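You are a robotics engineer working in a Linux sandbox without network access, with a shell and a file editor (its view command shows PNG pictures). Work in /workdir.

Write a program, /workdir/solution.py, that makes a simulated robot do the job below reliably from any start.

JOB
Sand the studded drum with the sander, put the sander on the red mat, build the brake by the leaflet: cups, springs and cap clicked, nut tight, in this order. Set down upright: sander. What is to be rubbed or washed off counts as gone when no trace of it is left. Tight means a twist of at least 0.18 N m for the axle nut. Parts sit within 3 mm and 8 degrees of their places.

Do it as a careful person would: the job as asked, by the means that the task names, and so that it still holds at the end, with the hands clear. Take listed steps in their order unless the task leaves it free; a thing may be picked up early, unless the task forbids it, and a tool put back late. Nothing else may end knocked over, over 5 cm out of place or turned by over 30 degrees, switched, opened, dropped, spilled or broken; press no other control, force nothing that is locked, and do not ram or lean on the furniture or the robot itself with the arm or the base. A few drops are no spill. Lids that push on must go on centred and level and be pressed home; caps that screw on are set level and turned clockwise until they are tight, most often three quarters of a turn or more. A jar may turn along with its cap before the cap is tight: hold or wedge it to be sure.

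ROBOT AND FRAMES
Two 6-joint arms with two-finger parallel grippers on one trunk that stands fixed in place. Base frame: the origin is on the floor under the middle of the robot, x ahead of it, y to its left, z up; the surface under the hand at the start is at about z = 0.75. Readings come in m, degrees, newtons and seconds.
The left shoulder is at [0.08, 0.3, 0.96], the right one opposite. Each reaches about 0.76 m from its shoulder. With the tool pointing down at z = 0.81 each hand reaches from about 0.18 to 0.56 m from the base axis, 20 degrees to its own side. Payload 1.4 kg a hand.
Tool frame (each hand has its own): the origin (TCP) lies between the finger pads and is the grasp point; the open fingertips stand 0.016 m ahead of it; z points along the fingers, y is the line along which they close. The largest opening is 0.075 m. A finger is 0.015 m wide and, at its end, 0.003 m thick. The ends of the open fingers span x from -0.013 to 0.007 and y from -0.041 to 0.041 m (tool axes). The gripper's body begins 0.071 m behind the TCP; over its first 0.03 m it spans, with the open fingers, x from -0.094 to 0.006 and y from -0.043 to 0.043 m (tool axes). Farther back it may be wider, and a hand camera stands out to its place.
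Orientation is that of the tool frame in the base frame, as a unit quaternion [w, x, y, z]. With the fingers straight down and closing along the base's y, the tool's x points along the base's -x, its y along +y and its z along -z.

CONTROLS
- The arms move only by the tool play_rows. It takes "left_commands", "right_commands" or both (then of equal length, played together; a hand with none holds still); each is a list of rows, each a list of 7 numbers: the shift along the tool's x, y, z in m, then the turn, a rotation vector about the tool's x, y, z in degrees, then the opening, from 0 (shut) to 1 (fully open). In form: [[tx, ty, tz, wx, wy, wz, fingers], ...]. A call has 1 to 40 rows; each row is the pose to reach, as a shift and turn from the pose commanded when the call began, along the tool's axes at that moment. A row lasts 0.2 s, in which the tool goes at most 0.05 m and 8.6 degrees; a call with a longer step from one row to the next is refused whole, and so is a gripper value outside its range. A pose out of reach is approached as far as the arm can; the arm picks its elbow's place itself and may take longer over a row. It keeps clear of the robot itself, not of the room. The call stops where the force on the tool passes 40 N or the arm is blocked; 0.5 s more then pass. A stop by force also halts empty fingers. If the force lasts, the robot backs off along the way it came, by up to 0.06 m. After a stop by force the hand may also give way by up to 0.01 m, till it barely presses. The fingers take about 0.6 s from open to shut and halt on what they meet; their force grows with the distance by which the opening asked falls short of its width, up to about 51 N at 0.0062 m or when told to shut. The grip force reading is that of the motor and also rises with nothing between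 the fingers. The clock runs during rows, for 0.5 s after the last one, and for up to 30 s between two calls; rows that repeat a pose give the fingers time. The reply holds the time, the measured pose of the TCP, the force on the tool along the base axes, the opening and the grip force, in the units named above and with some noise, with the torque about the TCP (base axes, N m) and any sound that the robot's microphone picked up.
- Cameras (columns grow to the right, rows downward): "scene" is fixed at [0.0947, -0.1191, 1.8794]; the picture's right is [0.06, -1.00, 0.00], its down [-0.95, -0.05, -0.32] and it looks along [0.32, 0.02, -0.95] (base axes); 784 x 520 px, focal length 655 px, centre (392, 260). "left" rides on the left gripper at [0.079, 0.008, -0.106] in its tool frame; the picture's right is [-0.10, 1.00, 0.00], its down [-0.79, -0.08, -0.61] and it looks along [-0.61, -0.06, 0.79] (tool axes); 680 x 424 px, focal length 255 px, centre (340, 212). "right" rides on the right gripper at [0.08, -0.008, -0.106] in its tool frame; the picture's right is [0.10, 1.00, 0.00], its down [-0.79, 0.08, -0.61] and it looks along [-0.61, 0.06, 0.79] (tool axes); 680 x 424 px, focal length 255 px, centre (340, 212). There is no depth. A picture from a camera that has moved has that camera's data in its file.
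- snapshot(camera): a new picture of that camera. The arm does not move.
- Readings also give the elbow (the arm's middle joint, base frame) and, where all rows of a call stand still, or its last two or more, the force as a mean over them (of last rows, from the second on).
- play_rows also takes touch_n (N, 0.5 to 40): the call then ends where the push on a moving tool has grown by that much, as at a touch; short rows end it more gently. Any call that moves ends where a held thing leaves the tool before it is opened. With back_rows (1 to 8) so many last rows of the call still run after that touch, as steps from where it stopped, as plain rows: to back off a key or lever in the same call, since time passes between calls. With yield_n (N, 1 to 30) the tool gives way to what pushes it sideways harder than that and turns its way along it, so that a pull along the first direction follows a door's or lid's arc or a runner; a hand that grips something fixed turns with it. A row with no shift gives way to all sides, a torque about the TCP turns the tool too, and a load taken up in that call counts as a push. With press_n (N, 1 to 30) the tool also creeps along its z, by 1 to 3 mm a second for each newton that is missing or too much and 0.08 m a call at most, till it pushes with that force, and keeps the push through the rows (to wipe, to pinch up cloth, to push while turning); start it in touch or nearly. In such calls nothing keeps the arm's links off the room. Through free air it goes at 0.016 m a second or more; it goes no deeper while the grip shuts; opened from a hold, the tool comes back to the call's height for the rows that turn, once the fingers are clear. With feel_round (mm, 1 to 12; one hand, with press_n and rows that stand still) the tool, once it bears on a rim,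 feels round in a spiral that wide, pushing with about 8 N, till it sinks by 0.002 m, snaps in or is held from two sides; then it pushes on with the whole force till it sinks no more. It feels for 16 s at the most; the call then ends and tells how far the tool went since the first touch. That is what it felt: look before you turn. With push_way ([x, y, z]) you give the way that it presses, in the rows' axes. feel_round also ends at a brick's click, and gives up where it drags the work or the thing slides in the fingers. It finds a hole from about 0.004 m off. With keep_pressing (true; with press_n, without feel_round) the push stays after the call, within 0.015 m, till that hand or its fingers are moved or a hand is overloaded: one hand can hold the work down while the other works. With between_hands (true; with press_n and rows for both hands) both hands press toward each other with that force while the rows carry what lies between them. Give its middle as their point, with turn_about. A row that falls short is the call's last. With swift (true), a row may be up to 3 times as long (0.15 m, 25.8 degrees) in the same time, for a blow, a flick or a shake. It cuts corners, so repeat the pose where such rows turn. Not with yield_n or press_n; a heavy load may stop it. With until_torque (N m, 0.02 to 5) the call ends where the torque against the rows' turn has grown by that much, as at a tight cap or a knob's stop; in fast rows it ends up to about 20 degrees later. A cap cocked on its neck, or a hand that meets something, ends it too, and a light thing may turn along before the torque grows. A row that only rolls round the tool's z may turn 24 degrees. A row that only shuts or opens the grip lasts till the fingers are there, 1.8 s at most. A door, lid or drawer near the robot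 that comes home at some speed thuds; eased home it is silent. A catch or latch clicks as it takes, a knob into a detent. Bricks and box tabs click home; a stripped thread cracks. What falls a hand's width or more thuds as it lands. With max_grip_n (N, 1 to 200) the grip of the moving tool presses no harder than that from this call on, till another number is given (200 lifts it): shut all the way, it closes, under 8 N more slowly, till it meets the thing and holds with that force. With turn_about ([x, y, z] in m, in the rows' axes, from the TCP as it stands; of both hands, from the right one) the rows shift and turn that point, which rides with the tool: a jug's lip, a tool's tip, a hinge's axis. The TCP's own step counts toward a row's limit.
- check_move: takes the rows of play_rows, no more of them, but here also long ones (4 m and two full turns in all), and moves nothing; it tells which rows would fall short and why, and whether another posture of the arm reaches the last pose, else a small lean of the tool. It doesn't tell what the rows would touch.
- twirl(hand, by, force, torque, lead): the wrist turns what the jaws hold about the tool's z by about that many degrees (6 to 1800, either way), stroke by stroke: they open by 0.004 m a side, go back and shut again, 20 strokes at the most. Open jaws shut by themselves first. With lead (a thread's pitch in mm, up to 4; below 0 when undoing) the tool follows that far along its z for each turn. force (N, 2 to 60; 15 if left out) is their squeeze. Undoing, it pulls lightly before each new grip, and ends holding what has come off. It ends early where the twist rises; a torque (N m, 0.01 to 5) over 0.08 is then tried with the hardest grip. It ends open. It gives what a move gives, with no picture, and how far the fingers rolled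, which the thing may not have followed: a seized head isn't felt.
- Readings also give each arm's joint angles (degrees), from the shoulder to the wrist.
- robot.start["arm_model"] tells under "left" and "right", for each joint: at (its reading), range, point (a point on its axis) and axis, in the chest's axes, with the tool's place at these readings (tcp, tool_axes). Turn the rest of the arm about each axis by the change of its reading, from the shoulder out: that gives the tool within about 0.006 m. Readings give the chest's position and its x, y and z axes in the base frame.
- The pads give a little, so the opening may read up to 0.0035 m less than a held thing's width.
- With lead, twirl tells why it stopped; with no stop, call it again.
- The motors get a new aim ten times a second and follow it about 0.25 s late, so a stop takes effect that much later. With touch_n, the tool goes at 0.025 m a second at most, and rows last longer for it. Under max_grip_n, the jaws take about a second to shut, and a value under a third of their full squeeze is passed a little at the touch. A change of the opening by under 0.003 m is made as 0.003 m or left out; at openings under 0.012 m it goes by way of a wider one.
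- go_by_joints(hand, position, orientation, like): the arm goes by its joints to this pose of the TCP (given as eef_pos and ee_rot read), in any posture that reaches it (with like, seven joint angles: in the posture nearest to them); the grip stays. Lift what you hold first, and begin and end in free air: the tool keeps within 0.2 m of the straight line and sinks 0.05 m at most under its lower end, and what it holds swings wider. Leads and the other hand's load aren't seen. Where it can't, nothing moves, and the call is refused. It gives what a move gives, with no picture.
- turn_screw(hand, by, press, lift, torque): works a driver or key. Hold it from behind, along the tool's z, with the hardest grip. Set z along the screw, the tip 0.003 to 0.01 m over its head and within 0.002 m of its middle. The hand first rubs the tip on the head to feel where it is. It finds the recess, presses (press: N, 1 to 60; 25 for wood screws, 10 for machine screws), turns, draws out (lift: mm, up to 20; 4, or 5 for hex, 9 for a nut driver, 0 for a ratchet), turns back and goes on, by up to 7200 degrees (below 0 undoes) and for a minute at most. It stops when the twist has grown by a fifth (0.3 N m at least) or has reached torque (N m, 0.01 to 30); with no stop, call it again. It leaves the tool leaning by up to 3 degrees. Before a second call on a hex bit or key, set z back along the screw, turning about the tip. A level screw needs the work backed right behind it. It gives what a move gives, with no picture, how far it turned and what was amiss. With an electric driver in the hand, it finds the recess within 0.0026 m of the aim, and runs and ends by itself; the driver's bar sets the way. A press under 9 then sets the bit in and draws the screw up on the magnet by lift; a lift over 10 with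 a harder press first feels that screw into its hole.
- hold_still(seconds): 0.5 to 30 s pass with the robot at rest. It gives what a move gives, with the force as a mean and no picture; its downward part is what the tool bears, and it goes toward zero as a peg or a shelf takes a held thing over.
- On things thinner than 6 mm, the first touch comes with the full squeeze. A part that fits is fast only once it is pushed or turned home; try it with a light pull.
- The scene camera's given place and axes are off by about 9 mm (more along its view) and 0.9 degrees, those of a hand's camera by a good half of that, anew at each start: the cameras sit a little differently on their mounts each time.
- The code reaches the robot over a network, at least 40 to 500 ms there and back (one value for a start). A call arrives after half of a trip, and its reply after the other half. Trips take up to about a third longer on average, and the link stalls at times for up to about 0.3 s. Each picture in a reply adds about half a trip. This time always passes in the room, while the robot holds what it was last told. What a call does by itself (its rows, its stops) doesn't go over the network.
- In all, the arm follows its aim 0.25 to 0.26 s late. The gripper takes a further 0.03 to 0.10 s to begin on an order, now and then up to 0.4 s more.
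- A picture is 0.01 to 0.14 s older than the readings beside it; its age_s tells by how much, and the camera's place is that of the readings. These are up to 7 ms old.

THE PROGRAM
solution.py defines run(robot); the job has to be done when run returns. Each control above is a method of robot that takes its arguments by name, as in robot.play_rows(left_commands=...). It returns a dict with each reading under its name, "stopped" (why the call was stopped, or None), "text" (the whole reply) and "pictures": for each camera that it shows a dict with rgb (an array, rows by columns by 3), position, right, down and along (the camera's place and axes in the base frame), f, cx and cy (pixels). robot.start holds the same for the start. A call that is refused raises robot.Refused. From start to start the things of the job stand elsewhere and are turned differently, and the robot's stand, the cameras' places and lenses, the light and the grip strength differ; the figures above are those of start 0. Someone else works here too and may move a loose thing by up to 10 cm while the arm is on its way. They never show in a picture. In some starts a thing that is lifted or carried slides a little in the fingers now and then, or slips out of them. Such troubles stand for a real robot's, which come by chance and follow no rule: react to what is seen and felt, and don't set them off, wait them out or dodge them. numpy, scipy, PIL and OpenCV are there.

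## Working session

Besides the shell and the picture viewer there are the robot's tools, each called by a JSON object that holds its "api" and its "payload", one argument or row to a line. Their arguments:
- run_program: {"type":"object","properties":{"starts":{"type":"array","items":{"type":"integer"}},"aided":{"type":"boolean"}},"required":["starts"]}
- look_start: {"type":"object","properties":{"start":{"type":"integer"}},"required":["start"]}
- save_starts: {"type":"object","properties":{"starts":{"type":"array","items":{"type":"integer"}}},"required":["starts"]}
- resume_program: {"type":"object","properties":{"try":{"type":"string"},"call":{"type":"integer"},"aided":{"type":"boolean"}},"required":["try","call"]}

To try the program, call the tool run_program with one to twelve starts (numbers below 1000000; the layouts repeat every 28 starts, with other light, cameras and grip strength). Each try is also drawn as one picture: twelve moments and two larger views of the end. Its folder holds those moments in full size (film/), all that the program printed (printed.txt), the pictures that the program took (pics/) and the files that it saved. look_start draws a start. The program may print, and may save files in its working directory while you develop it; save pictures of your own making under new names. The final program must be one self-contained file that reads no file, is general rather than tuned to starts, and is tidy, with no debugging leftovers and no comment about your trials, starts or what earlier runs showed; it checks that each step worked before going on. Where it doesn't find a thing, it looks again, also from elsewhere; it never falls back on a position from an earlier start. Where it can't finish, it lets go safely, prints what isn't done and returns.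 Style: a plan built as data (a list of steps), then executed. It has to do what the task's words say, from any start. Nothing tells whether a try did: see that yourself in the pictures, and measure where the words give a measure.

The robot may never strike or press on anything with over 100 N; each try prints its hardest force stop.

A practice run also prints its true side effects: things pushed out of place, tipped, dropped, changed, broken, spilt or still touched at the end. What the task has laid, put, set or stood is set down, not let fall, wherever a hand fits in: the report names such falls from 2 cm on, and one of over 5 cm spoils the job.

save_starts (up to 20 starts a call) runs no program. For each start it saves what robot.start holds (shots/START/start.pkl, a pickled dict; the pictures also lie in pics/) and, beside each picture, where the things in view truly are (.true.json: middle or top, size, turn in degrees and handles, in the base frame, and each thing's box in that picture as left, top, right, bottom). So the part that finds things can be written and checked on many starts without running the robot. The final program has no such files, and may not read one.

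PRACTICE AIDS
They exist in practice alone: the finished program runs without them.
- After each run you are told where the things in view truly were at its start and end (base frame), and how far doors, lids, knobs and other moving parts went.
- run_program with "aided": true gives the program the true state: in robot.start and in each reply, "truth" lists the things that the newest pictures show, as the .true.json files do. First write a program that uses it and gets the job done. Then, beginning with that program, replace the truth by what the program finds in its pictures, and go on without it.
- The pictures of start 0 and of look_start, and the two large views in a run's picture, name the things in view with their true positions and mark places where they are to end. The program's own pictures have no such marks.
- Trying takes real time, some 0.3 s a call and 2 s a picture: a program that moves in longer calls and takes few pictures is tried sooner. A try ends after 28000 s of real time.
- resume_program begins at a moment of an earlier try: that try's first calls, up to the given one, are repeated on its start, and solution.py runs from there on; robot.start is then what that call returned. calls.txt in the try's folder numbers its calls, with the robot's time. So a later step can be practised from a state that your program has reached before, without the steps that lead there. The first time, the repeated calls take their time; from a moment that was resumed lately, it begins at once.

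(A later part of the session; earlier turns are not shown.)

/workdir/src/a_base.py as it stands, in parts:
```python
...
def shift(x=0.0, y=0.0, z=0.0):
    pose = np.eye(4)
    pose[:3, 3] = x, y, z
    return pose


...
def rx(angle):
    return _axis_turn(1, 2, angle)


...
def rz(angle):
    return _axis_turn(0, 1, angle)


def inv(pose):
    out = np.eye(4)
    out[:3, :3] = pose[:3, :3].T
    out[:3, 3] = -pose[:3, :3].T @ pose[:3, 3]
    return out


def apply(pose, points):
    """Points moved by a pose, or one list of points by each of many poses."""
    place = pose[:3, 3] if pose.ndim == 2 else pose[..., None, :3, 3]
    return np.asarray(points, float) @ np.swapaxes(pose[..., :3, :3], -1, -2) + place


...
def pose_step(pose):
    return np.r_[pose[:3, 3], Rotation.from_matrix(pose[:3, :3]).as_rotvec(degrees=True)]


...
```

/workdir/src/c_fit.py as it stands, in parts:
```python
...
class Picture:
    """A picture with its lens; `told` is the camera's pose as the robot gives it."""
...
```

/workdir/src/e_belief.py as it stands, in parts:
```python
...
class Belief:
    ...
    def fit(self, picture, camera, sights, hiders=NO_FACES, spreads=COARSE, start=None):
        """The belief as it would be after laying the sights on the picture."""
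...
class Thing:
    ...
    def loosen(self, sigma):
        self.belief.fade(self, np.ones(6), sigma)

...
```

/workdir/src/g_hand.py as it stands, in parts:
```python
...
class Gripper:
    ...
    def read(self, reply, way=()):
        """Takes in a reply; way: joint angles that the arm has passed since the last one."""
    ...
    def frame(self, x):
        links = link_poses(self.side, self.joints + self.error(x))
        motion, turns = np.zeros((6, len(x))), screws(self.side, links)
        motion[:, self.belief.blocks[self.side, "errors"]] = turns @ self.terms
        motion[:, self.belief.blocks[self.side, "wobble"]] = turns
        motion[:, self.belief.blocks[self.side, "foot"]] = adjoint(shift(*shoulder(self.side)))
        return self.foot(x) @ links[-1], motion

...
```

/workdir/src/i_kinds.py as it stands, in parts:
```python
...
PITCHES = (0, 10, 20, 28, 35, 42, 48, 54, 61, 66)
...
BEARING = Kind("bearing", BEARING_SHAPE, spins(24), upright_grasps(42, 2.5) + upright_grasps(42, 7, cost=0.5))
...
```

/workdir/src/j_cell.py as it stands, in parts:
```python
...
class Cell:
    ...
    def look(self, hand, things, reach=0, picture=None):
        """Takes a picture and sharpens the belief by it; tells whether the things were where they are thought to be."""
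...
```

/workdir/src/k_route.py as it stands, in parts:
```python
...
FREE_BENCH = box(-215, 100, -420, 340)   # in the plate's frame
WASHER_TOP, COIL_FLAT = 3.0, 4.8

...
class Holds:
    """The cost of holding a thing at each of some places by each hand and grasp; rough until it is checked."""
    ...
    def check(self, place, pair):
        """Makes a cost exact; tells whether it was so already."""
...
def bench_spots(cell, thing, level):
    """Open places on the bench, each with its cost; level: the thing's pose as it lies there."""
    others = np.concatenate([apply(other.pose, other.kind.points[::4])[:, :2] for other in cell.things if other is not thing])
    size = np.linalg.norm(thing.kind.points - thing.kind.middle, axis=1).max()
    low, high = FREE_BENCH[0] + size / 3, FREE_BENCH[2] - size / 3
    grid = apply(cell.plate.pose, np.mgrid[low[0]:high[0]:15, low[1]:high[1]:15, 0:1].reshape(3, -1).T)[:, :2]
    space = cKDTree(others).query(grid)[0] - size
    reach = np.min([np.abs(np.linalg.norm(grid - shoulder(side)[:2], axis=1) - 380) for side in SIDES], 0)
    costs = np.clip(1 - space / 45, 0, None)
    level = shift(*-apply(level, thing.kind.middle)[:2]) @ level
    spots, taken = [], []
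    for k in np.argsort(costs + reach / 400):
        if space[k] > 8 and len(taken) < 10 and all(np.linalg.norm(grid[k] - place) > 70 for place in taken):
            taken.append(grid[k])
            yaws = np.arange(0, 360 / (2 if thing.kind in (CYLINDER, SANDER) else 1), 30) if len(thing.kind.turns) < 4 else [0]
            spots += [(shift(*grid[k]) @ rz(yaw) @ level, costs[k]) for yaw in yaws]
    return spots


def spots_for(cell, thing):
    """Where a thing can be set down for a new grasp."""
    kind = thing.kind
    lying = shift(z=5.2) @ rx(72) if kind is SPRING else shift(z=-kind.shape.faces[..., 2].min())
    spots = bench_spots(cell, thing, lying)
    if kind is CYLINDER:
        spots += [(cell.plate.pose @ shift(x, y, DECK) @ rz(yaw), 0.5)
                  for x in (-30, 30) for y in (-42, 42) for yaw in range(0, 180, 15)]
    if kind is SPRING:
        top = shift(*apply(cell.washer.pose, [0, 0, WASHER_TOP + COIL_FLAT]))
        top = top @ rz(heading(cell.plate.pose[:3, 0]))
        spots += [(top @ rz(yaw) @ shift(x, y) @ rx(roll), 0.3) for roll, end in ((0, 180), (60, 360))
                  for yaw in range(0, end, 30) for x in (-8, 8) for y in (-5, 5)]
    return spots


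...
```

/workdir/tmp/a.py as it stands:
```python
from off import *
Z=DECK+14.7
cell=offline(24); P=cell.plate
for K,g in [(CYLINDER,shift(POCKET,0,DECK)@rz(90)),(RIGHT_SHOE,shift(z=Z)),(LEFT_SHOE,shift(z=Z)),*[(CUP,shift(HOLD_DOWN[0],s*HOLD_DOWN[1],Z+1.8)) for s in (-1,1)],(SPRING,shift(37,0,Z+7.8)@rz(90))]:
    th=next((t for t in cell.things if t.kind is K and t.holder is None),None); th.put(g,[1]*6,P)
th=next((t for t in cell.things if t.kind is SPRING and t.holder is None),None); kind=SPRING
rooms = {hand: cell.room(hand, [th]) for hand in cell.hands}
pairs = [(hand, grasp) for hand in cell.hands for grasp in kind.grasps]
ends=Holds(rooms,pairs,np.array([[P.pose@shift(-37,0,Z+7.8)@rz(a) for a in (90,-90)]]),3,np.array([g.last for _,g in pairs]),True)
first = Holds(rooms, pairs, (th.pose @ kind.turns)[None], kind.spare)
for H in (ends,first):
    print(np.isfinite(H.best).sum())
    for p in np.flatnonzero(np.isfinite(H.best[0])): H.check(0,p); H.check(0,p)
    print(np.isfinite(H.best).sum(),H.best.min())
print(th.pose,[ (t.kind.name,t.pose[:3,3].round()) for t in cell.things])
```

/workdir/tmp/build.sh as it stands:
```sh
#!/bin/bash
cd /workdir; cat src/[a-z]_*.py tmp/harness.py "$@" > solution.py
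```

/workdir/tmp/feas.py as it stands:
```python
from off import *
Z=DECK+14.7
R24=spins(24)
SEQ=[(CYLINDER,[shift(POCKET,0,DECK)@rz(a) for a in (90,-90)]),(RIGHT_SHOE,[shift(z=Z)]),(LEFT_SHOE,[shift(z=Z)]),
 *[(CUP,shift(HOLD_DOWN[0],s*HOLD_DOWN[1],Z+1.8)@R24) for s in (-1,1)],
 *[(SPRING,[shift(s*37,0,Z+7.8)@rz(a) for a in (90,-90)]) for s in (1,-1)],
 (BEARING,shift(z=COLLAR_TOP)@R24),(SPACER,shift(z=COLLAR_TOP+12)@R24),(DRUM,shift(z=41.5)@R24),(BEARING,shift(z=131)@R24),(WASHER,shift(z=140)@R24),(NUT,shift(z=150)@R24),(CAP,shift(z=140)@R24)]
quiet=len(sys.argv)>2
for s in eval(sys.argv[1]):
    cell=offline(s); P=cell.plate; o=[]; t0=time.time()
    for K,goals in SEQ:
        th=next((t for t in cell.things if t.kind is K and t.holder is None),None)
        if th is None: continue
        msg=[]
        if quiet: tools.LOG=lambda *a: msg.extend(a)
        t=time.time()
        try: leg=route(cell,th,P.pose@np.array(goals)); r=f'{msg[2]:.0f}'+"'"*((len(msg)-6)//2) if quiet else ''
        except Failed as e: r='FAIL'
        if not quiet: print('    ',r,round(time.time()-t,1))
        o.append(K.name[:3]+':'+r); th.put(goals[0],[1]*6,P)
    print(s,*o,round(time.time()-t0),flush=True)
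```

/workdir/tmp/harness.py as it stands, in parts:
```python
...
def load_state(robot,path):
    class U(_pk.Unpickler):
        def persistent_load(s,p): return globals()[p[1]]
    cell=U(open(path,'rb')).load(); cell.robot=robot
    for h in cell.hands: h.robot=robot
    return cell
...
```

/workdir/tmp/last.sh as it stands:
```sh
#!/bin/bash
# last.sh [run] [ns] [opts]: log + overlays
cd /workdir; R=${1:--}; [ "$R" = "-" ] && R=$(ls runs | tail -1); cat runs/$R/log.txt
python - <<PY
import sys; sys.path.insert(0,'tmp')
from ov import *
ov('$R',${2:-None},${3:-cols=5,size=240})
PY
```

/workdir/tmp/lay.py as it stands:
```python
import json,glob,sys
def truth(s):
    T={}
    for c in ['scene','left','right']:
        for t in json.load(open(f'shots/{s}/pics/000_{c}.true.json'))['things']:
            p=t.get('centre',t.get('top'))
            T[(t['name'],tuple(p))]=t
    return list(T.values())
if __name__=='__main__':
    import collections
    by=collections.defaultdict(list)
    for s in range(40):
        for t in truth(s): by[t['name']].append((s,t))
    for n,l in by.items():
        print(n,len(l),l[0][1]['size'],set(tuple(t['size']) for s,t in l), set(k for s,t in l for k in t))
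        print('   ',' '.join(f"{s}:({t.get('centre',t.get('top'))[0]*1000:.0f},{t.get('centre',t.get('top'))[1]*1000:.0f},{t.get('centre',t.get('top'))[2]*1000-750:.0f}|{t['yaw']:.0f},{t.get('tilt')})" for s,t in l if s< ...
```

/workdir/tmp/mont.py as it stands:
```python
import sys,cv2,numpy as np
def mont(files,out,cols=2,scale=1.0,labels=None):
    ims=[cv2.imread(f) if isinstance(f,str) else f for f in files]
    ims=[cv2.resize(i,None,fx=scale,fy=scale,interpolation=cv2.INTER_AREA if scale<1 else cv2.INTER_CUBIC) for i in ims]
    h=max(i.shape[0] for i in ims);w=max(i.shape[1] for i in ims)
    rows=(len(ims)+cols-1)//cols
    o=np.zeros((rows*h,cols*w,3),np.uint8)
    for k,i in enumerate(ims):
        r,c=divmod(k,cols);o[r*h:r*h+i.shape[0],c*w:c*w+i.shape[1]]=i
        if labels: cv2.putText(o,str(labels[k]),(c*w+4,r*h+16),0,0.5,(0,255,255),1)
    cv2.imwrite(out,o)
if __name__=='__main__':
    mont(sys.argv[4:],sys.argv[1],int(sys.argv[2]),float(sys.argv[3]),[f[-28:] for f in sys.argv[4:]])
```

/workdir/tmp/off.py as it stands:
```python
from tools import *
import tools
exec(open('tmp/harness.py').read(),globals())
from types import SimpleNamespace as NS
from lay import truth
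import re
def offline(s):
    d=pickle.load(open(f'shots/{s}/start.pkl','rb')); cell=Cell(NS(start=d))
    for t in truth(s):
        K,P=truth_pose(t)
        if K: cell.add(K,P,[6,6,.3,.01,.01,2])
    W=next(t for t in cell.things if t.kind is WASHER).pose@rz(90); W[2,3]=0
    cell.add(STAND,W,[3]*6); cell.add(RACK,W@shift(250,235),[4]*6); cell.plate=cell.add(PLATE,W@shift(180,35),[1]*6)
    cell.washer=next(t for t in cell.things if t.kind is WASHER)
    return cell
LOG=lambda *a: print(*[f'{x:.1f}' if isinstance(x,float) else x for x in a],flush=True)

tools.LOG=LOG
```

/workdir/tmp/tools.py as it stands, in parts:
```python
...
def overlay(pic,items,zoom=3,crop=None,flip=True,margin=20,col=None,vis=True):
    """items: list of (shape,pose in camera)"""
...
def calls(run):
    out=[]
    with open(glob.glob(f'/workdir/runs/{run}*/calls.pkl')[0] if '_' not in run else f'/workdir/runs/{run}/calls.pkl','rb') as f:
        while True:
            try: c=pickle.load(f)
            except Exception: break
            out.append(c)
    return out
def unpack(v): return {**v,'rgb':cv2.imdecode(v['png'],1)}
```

```bash
cd /workdir && cat >> tmp/a.py <<'EOF'
PAR=[(roll,x,fl,p) for roll in {sign * roll for roll in {30: 0.0, 90: 0.0, 50: 1.0, 72: 1.0, 108: 1.0, 0: 1.5} for sign in (1, -1)} for x in (0,-12,-20) for fl in (-3,-1.5) for p in PITCHES[1:]]
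n=len(PAR)
print([(p//n,PAR[p%n]) for p in np.flatnonzero(np.isfinite(ends.best[0]))])
spots,_=zip(*spots_for(cell,th)); st=Holds(rooms,pairs,np.array(spots[-72:])[:,None]@kind.turns,kind.spare)
import collections; C=collections.Counter()
for s in range(72):
    for p in np.flatnonzero(np.isfinite(st.best[s,:n])):
        if PAR[p][3] in (20,48) and PAR[p][0]==30:
            while not st.check(s,p): pass
            if st.best[s,p]<99: C[(s>=24,PAR[p])]+=1
print(C)
EOF
python tmp/a.py | tail -2
```

```text
[(np.int64(0), (30, 0, -3, 10)), (np.int64(0), (30, 0, -3, 20)), (np.int64(0), (30, 0, -3, 28)), (np.int64(0), (30, 0, -3, 35)), (np.int64(0), (30, 0, -3, 42)), (np.int64(0), (30, 0, -3, 48)), (np.int64(0), (30, 0, -3, 54)), (np.int64(0), (30, 0, -1.5, 10)), (np.int64(0), (30, 0, -1.5, 20)), (np.int64(0), (30, 0, -1.5, 28)), (np.int64(0), (30, 0, -1.5, 35)), (np.int64(0), (30, 0, -1.5, 42)), (np.int64(0), (30, 0, -1.5, 48)), (np.int64(0), (30, 0, -1.5, 54)), (np.int64(1), (-30, 0, -3, 10)), (np.int64(1), (-30, 0, -3, 20)), (np.int64(1), (-30, 0, -3, 28)), (np.int64(1), (-30, 0, -3, 35)), (np.int64(1), (-30, 0, -3, 42)), (np.int64(1), (-30, 0, -3, 48)), (np.int64(1), (-30, 0, -1.5, 10)), (np.int64(1), (-30, 0, -1.5, 20)), (np.int64(1), (-30, 0, -1.5, 28)), (np.int64(1), (-30, 0, -1.5, 35)), (np.int64(1), (-30, 0, -1.5, 42)), (np.int64(1), (-30, 0, -1.5, 48)), (np.int64(1), (-30, 0, -1.5, 54))]
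Counter({(False, (30, -20, -3, 20)): 10, (False, (30, -20, -1.5, 20)): 10, (True, (30, -20, -3, 20)): 10, (True, (30, -20, -1.5, 20)): 10, (False, (30, -12, -1.5, 48)): 7, (False, (30, -20, -1.5, 48)): 7, (True, (30, -20, -3, 48)): 7, (True, (30, -20, -1.5, 48)): 7, (True, (30, -12, -1.5, 48)): 7, (False, (30, -20, -3, 48)): 6, (True, (30, -12, -3, 48)): 6, (False, (30, -12, -3, 48)): 5, (False, (30, -12, -1.5, 20)): 5, (True, (30, -12, -3, 20)): 5, (True, (30, -12, -1.5, 20)): 5, (False, (30, -12, -3, 20)): 4})
```

```bash
cd /workdir && python - <<'EOF'
s=open('src/k_route.py').read()
a=s.index('        top = shift('); b=s.index('    return spots\n\n\ndef route')
s=s[:a]+'''        spots += [(shift(*apply(other.pose, [0, 0, BEARING_TOP + COIL_FLAT])) @ rz(yaw) @ shift(*aside) @ rx(roll), 0.3)
                  for other in cell.things if other.kind is BEARING and not other.holder
                  for roll, end in ((0, 180), (60, 360)) for yaw in range(0, end, 30) for aside in ACROSS_BEARING]
'''+s[b:]
s=s.replace("WASHER_TOP, COIL_FLAT = 3.0, 4.8","BEARING_TOP, COIL_FLAT = 12.0, 4.8\nACROSS_BEARING = ((0, 6.5), (0, -6.5), (8, 0), (-8, 0))")
open('src/k_route.py','w').write(s)
s=open('tmp/feas.py').read()
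s=s[:s.index(" (BEARING,shift(z=COLLAR")]+"]\n"+s[s.index('quiet='):]
open('tmp/feas.py','w').write(s)
EOF
tmp/build.sh tmp/run8.py; (python tmp/feas.py "range(14)" q > tmp/o1.txt & python tmp/feas.py "range(14,28)" q > tmp/o2.txt; wait); cat tmp/o1.txt tmp/o2.txt | cut -d' ' -f1,7-
```

```text
0 spr:5' spr:FAIL 6
1 spr:5' spr:FAIL 6
2 spr:7' spr:9'' 9
3 spr:6' spr:7' 6
4 spr:6' spr:9' 5
5 spr:11'' 14
6 spr:5' spr:FAIL 7
7 spr:10' spr:FAIL 8
8 spr:5' spr:7' 8
9 spr:6' 3
10 spr:9' spr:9' 5
11 spr:6' spr:FAIL 5
12 spr:6' 5
13 spr:5' spr:FAIL 6
14 spr:10' spr:FAIL 9
15 spr:9' spr:7' 8
16 spr:5' spr:11' 7
17 spr:5' spr:8' 8
18 spr:5' spr:FAIL 6
19 spr:10' spr:6' 9
20 spr:5' spr:10' 8
21 spr:10' spr:FAIL 6
22 spr:8' spr:6' 6
23 spr:6' spr:9' 8
24 spr:8' spr:6' 8
25 spr:4' spr:FAIL 5
26 spr:10' spr:7' 8
27 spr:6' spr:FAIL 5
```

{"api": "run_program", "payload": {
  "starts": [24],
  "aided": true
}}

```text
start 24: the program ran to its end; ended at 142 s after 107 calls; force stops 0; side effects: br cylinder is still touched; picture: runs/023_start24/film.png
truly, at the start (base frame, m): sander middle [0.343, -0.138, 0.768], turned -103.0 degrees; studded drum middle [0.55, -0.166, 0.798], turned 51.0 degrees; red mat top [0.36, -0.27, 0.755], turned -90.0 degrees; wheel cylinder middle [0.366, 0.378, 0.763], turned 72.0 degrees; relined shoe middle [0.484, 0.415, 0.764], turned 77.0 degrees; wheel bearing middle [0.345, 0.108, 0.756], turned -36.0 degrees; relined shoe middle [0.422, 0.275, 0.764], turned -97.0 degrees; wheel bearing middle [0.406, 0.184, 0.756], turned 49.0 degrees; spacer tube middle [0.425, 0.061, 0.772], turned -174.0 degrees; axle washer middle [0.365, 0.035, 0.763], turned -90.0 degrees; hold-down cup middle [0.533, 0.488, 0.756], turned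 -8.0 degrees; hold-down cup middle [0.375, 0.44, 0.756], turned -128.0 degrees; return spring middle [0.653, 0.217, 0.754], turned -140.0 degrees; return spring middle [0.625, 0.376, 0.754], turned -17.0 degrees; axle nut middle [0.384, -0.025, 0.756], turned -144.0 degrees; dust cap middle [0.639, 0.47, 0.765], turned 4.0 degrees
truly, at the end (base frame, m): sander middle [0.343, -0.138, 0.768], turned -103.0 degrees; studded drum middle [0.55, -0.166, 0.798], turned 51.0 degrees; red mat top [0.36, -0.27, 0.755], turned -90.0 degrees; wheel cylinder middle [0.601, 0.067, 0.813], turned -89.0 degrees; relined shoe middle [0.484, 0.415, 0.764], turned 77.0 degrees; wheel bearing middle [0.345, 0.108, 0.756], turned -36.0 degrees; relined shoe middle [0.422, 0.275, 0.764], turned -97.0 degrees; wheel bearing middle [0.406, 0.184, 0.756], turned 49.0 degrees; spacer tube middle [0.425, 0.061, 0.772], turned -174.0 degrees; axle washer middle [0.365, 0.035, 0.763], turned -90.0 degrees; hold-down cup middle [0.375, 0.44, 0.756], turned -128.0 degrees; return spring middle [0.625, 0.376, 0.754], turned -17.0 degrees; axle nut middle [0.384, -0.025, 0.756], turned -144.0 degrees; brake leaflet middle [0.834, 0.068, 0.883], turned -96.0 degrees; cork-lined disc middle [0.455, -0.56, 0.819], turned 0.0 degrees; cork-lined disc middle [0.455, -0.59, 0.819], turned 0.0 degrees
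```

```bash
cd /workdir && tmp/last.sh - None cols=5,size=240 | sed -n '/saved left shoe [0-9]/,$p' | grep -v "   T "
```

```text
(no output)
```

```bash
cd /workdir && cat runs/023_start24/log.txt | cut -c1-170 | tail -48
```

```text
[25]    T ('wheel ', [366, 378, 13], 72.0, 0)
[30] took wheel cylinder left off [ 0.3  0.1  0.  -0.   0.  -0.1] opening 20.7 [ 0.5  0.3 -0.2]
[32] look l wheel cylinder:0.68/134 f0.76 s1.4 
[32]    T ('wheel ', [365, 378, 47], 72.0, 0)
[32] route wheel cylinder 3.9 25 l0@[367 379  34]:0.0 l0@[514  28  44]:0.1 l28@[514  28  44]:0.5 l28@[600  70  44]:1.1
[34] look l wheel cylinder:0.67/132 f0.83 s1.3 
[34]    T ('wheel ', [510, 32, 76], -30.0, 2)
[39] down [-0.2 -2.9 -0.1] [-1.2  0.5  2.6]
[43] look l wheel cylinder:0.73/135 f0.82 s1.2 
[43]    T ('wheel ', [515, 25, 59], -30.0, 0)
[43] route wheel cylinder 1.8 15 l28@[513  25  44]:0.7 l28@[600  70  44]:1.1
[45] look l wheel cylinder:0.71/126 f0.83 s0.9 
[45]    T ('wheel ', [515, 25, 59], -30.0, 0)
[47] look l wheel cylinder:0.64/102 f0.83 s2.0 
[47]    T ('wheel ', [515, 25, 59], -30.0, 0)
[53] took wheel cylinder left off [ 0.5 -0.2 -1.2 -0.1  0.2  0.1] opening 20.9 [-0.6  0.3 -2. ]
[55] look l wheel cylinder:0.61/158 f0.83 s1.8 
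[55]    T ('wheel ', [514, 27, 87], -29.0, 5)
[55] route wheel cylinder 1.6 1 l0@[513  27  75]:0.0 l0@[600  70  44]:1.6
[55] grasp [ -6.9  -1.1  21.1   6.6 120.6  11.7]
[55] saved wheel cylinder held 55
[57] look l plate:0.66/521 wheel cylinder:0.60/160 f0.84 s3.2 
[57]    T ('wheel ', [599, 71, 73], -88.0, 5)
[59] look l plate:0.64/504 wheel cylinder:0.58/160 f0.84 s2.7 
[59]    T ('wheel ', [600, 70, 63], -89.0, 5)
[65] tap [-0.7  1.8  2.4] [-0.6  1.3  1.7] [-0.2  0.2  0.1] [-0.6  2.5  4. ]
[71] tap [ 0.  -2.5  5.1] [ 0.9 -2.8  5.4] [ 0.4 -0.6 -0.3] [3.5 0.3 3.2]
[77] tap [0.3 0.4 5.2] [ 0.9 -0.7  4.7] [ 0.1 -0.4  0.1] [2.2 0.2 2.8]
[79] tap [-0.5 -0.3  5.8] [ 0.4 -0.6  4.6] [ 0.3 -0.2 -0.2] [-1.8  0.6  2.4]
[83] tap [-0.6  0.2  6.3] [-0.7  0.9  2. ] [-0.4  0.2  0.4] [2.9 1.2 4.1]
[87] tap [0.2 0.1 5.9] [-0.1  0.5  5.5] [-0.2  0.2  0. ] [0.5 2.  2. ]
[88] tap [-0.1  0.5  5.5] [-0.2  0.5  5.3] [-0.2  0.2  0.1] [-2.3  1.2  2.3]
[89] tap [-0.2  0.5  5.3] [-0.1  0.4  5.1] [-0.1  0.1  0. ] [2.1 2.5 3.4]
[90] tap [-0.1  0.4  5.1] [-1.1  0.5  2.1] [-0.5  0.2  0.1] [-3.   0.8  1.2]
[96] tap [-0.9  0.1  5.4] [-1.  -0.4  5. ] [-0.1 -0.2  0. ] [0.7 1.2 3.4]
[102] tap [-0.7 -0.3  6.9] [-1.4 -0.   6. ] [-0.4  0.  -0.1] [0.3 0.4 3.5]
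[107] tap [0.1 0.2 6.5] [-0.3 -0.2  4.9] [-0.2 -0.2  0.3] [1.9 0.1 5.1]
[107] Traceback (most recent call last):
  File "solution.py", line 1582, in run
    fit_part(cell,CYLINDER,[shift(POCKET,0,DECK)@rz(a) for a in (90,-90)],4)
    ~~~~~~~~^^^^^^^^^^^^^^^^^^^^^^^^^^^^^^^^^^^^^^^^^^^^^^^^^^^^^^^^^^^^^^^^
  File "solution.py", line 1573, in fit_part
    insert(cell,h,goal,entry,above,pt); done=click is None
    ~~~~~~^^^^^^^^^^^^^^^^^^^^^^^^^^^^
  File "solution.py", line 1434, in insert
    raise Failed(f"the {thing.kind.name} does not go in")
<run_path>.Failed: the wheel cylinder does not go in
```

```bash
cd /workdir && tmp/last.sh - [32,47,55,59] cols=4,size=300 >/dev/null
```

```text
(no output)
```

View /workdir/tmp/m1.png

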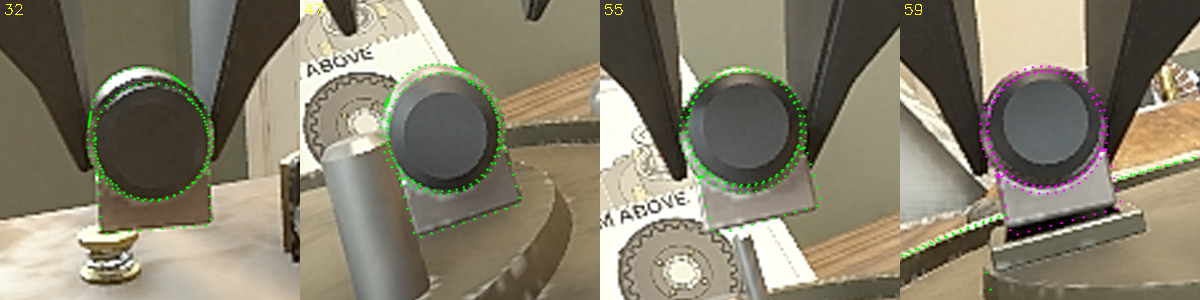

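```bash
cd /workdir && cat > tmp/re.py <<'EOF'
from off import *
import tools
for k in ('_pk','_DBG','load_state'): setattr(tools,k,globals()[k])
def pic_at(run,n):
    k=0
    for name,kw,r in calls(run):
        if name not in('overlay','start'): k+=1
        if k==n and name=='snapshot': return Picture(unpack(next(iter(r['pictures'].values()))))
def state(run,n): return load_state(None,f'/workdir/runs/{run}/state_{n}.pkl')
def view(cell,h,pic,things,zoom=6,margin=15):
    eye=inv(h.eye); return overlay(pic,[(t.kind.shape,eye@t.pose) for t in things]+[(s.shape,eye@s.frame(cell.belief.mean)[0]) for s in h.sights],zoom,margin=margin)
def dbg(cell,hand,pic,things,fit,good): print('look',*[f'{t.kind.name}:{s:.2f}/{c}' for t,s,c in zip(things,fit.scores,fit.counts)],f's{fit.surprise:.1f}',good)
tools.DEBUG=dbg
EOF
mv tmp/re.py tmp/redo.py; cat > tmp/a.py <<'EOF'
from redo import *
ims=[]
for sig in ([0]*6,[2,.3,2,4,4,2],[4,.3,4,8,8,4]):
    cell=state('023_start24',55); h=cell.hands[0]; th=h.held; pic=pic_at('023_start24',55)
    th.loosen(np.array(sig)); cell.look(h,[th],0,pic); print(pose_step(rz(29)@th.pose),np.sqrt(np.diag(cell.belief.cov))[cell.belief.blocks[th]])
    ims.append(view(cell,h,pic,[th]))
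mont(ims,'tmp/m1.png',3)
EOF
python tmp/a.py
```

```text
Traceback (most recent call last):
  File "/workdir/tmp/a.py", line 1, in <module>
    from redo import *
  File "/workdir/tmp/redo.py", line 3, in <module>
    for k in ('_pk','_DBG','load_state'): setattr(tools,k,globals()[k])
                                                          ~~~~~~~~~^^^
KeyError: '_pk'
```

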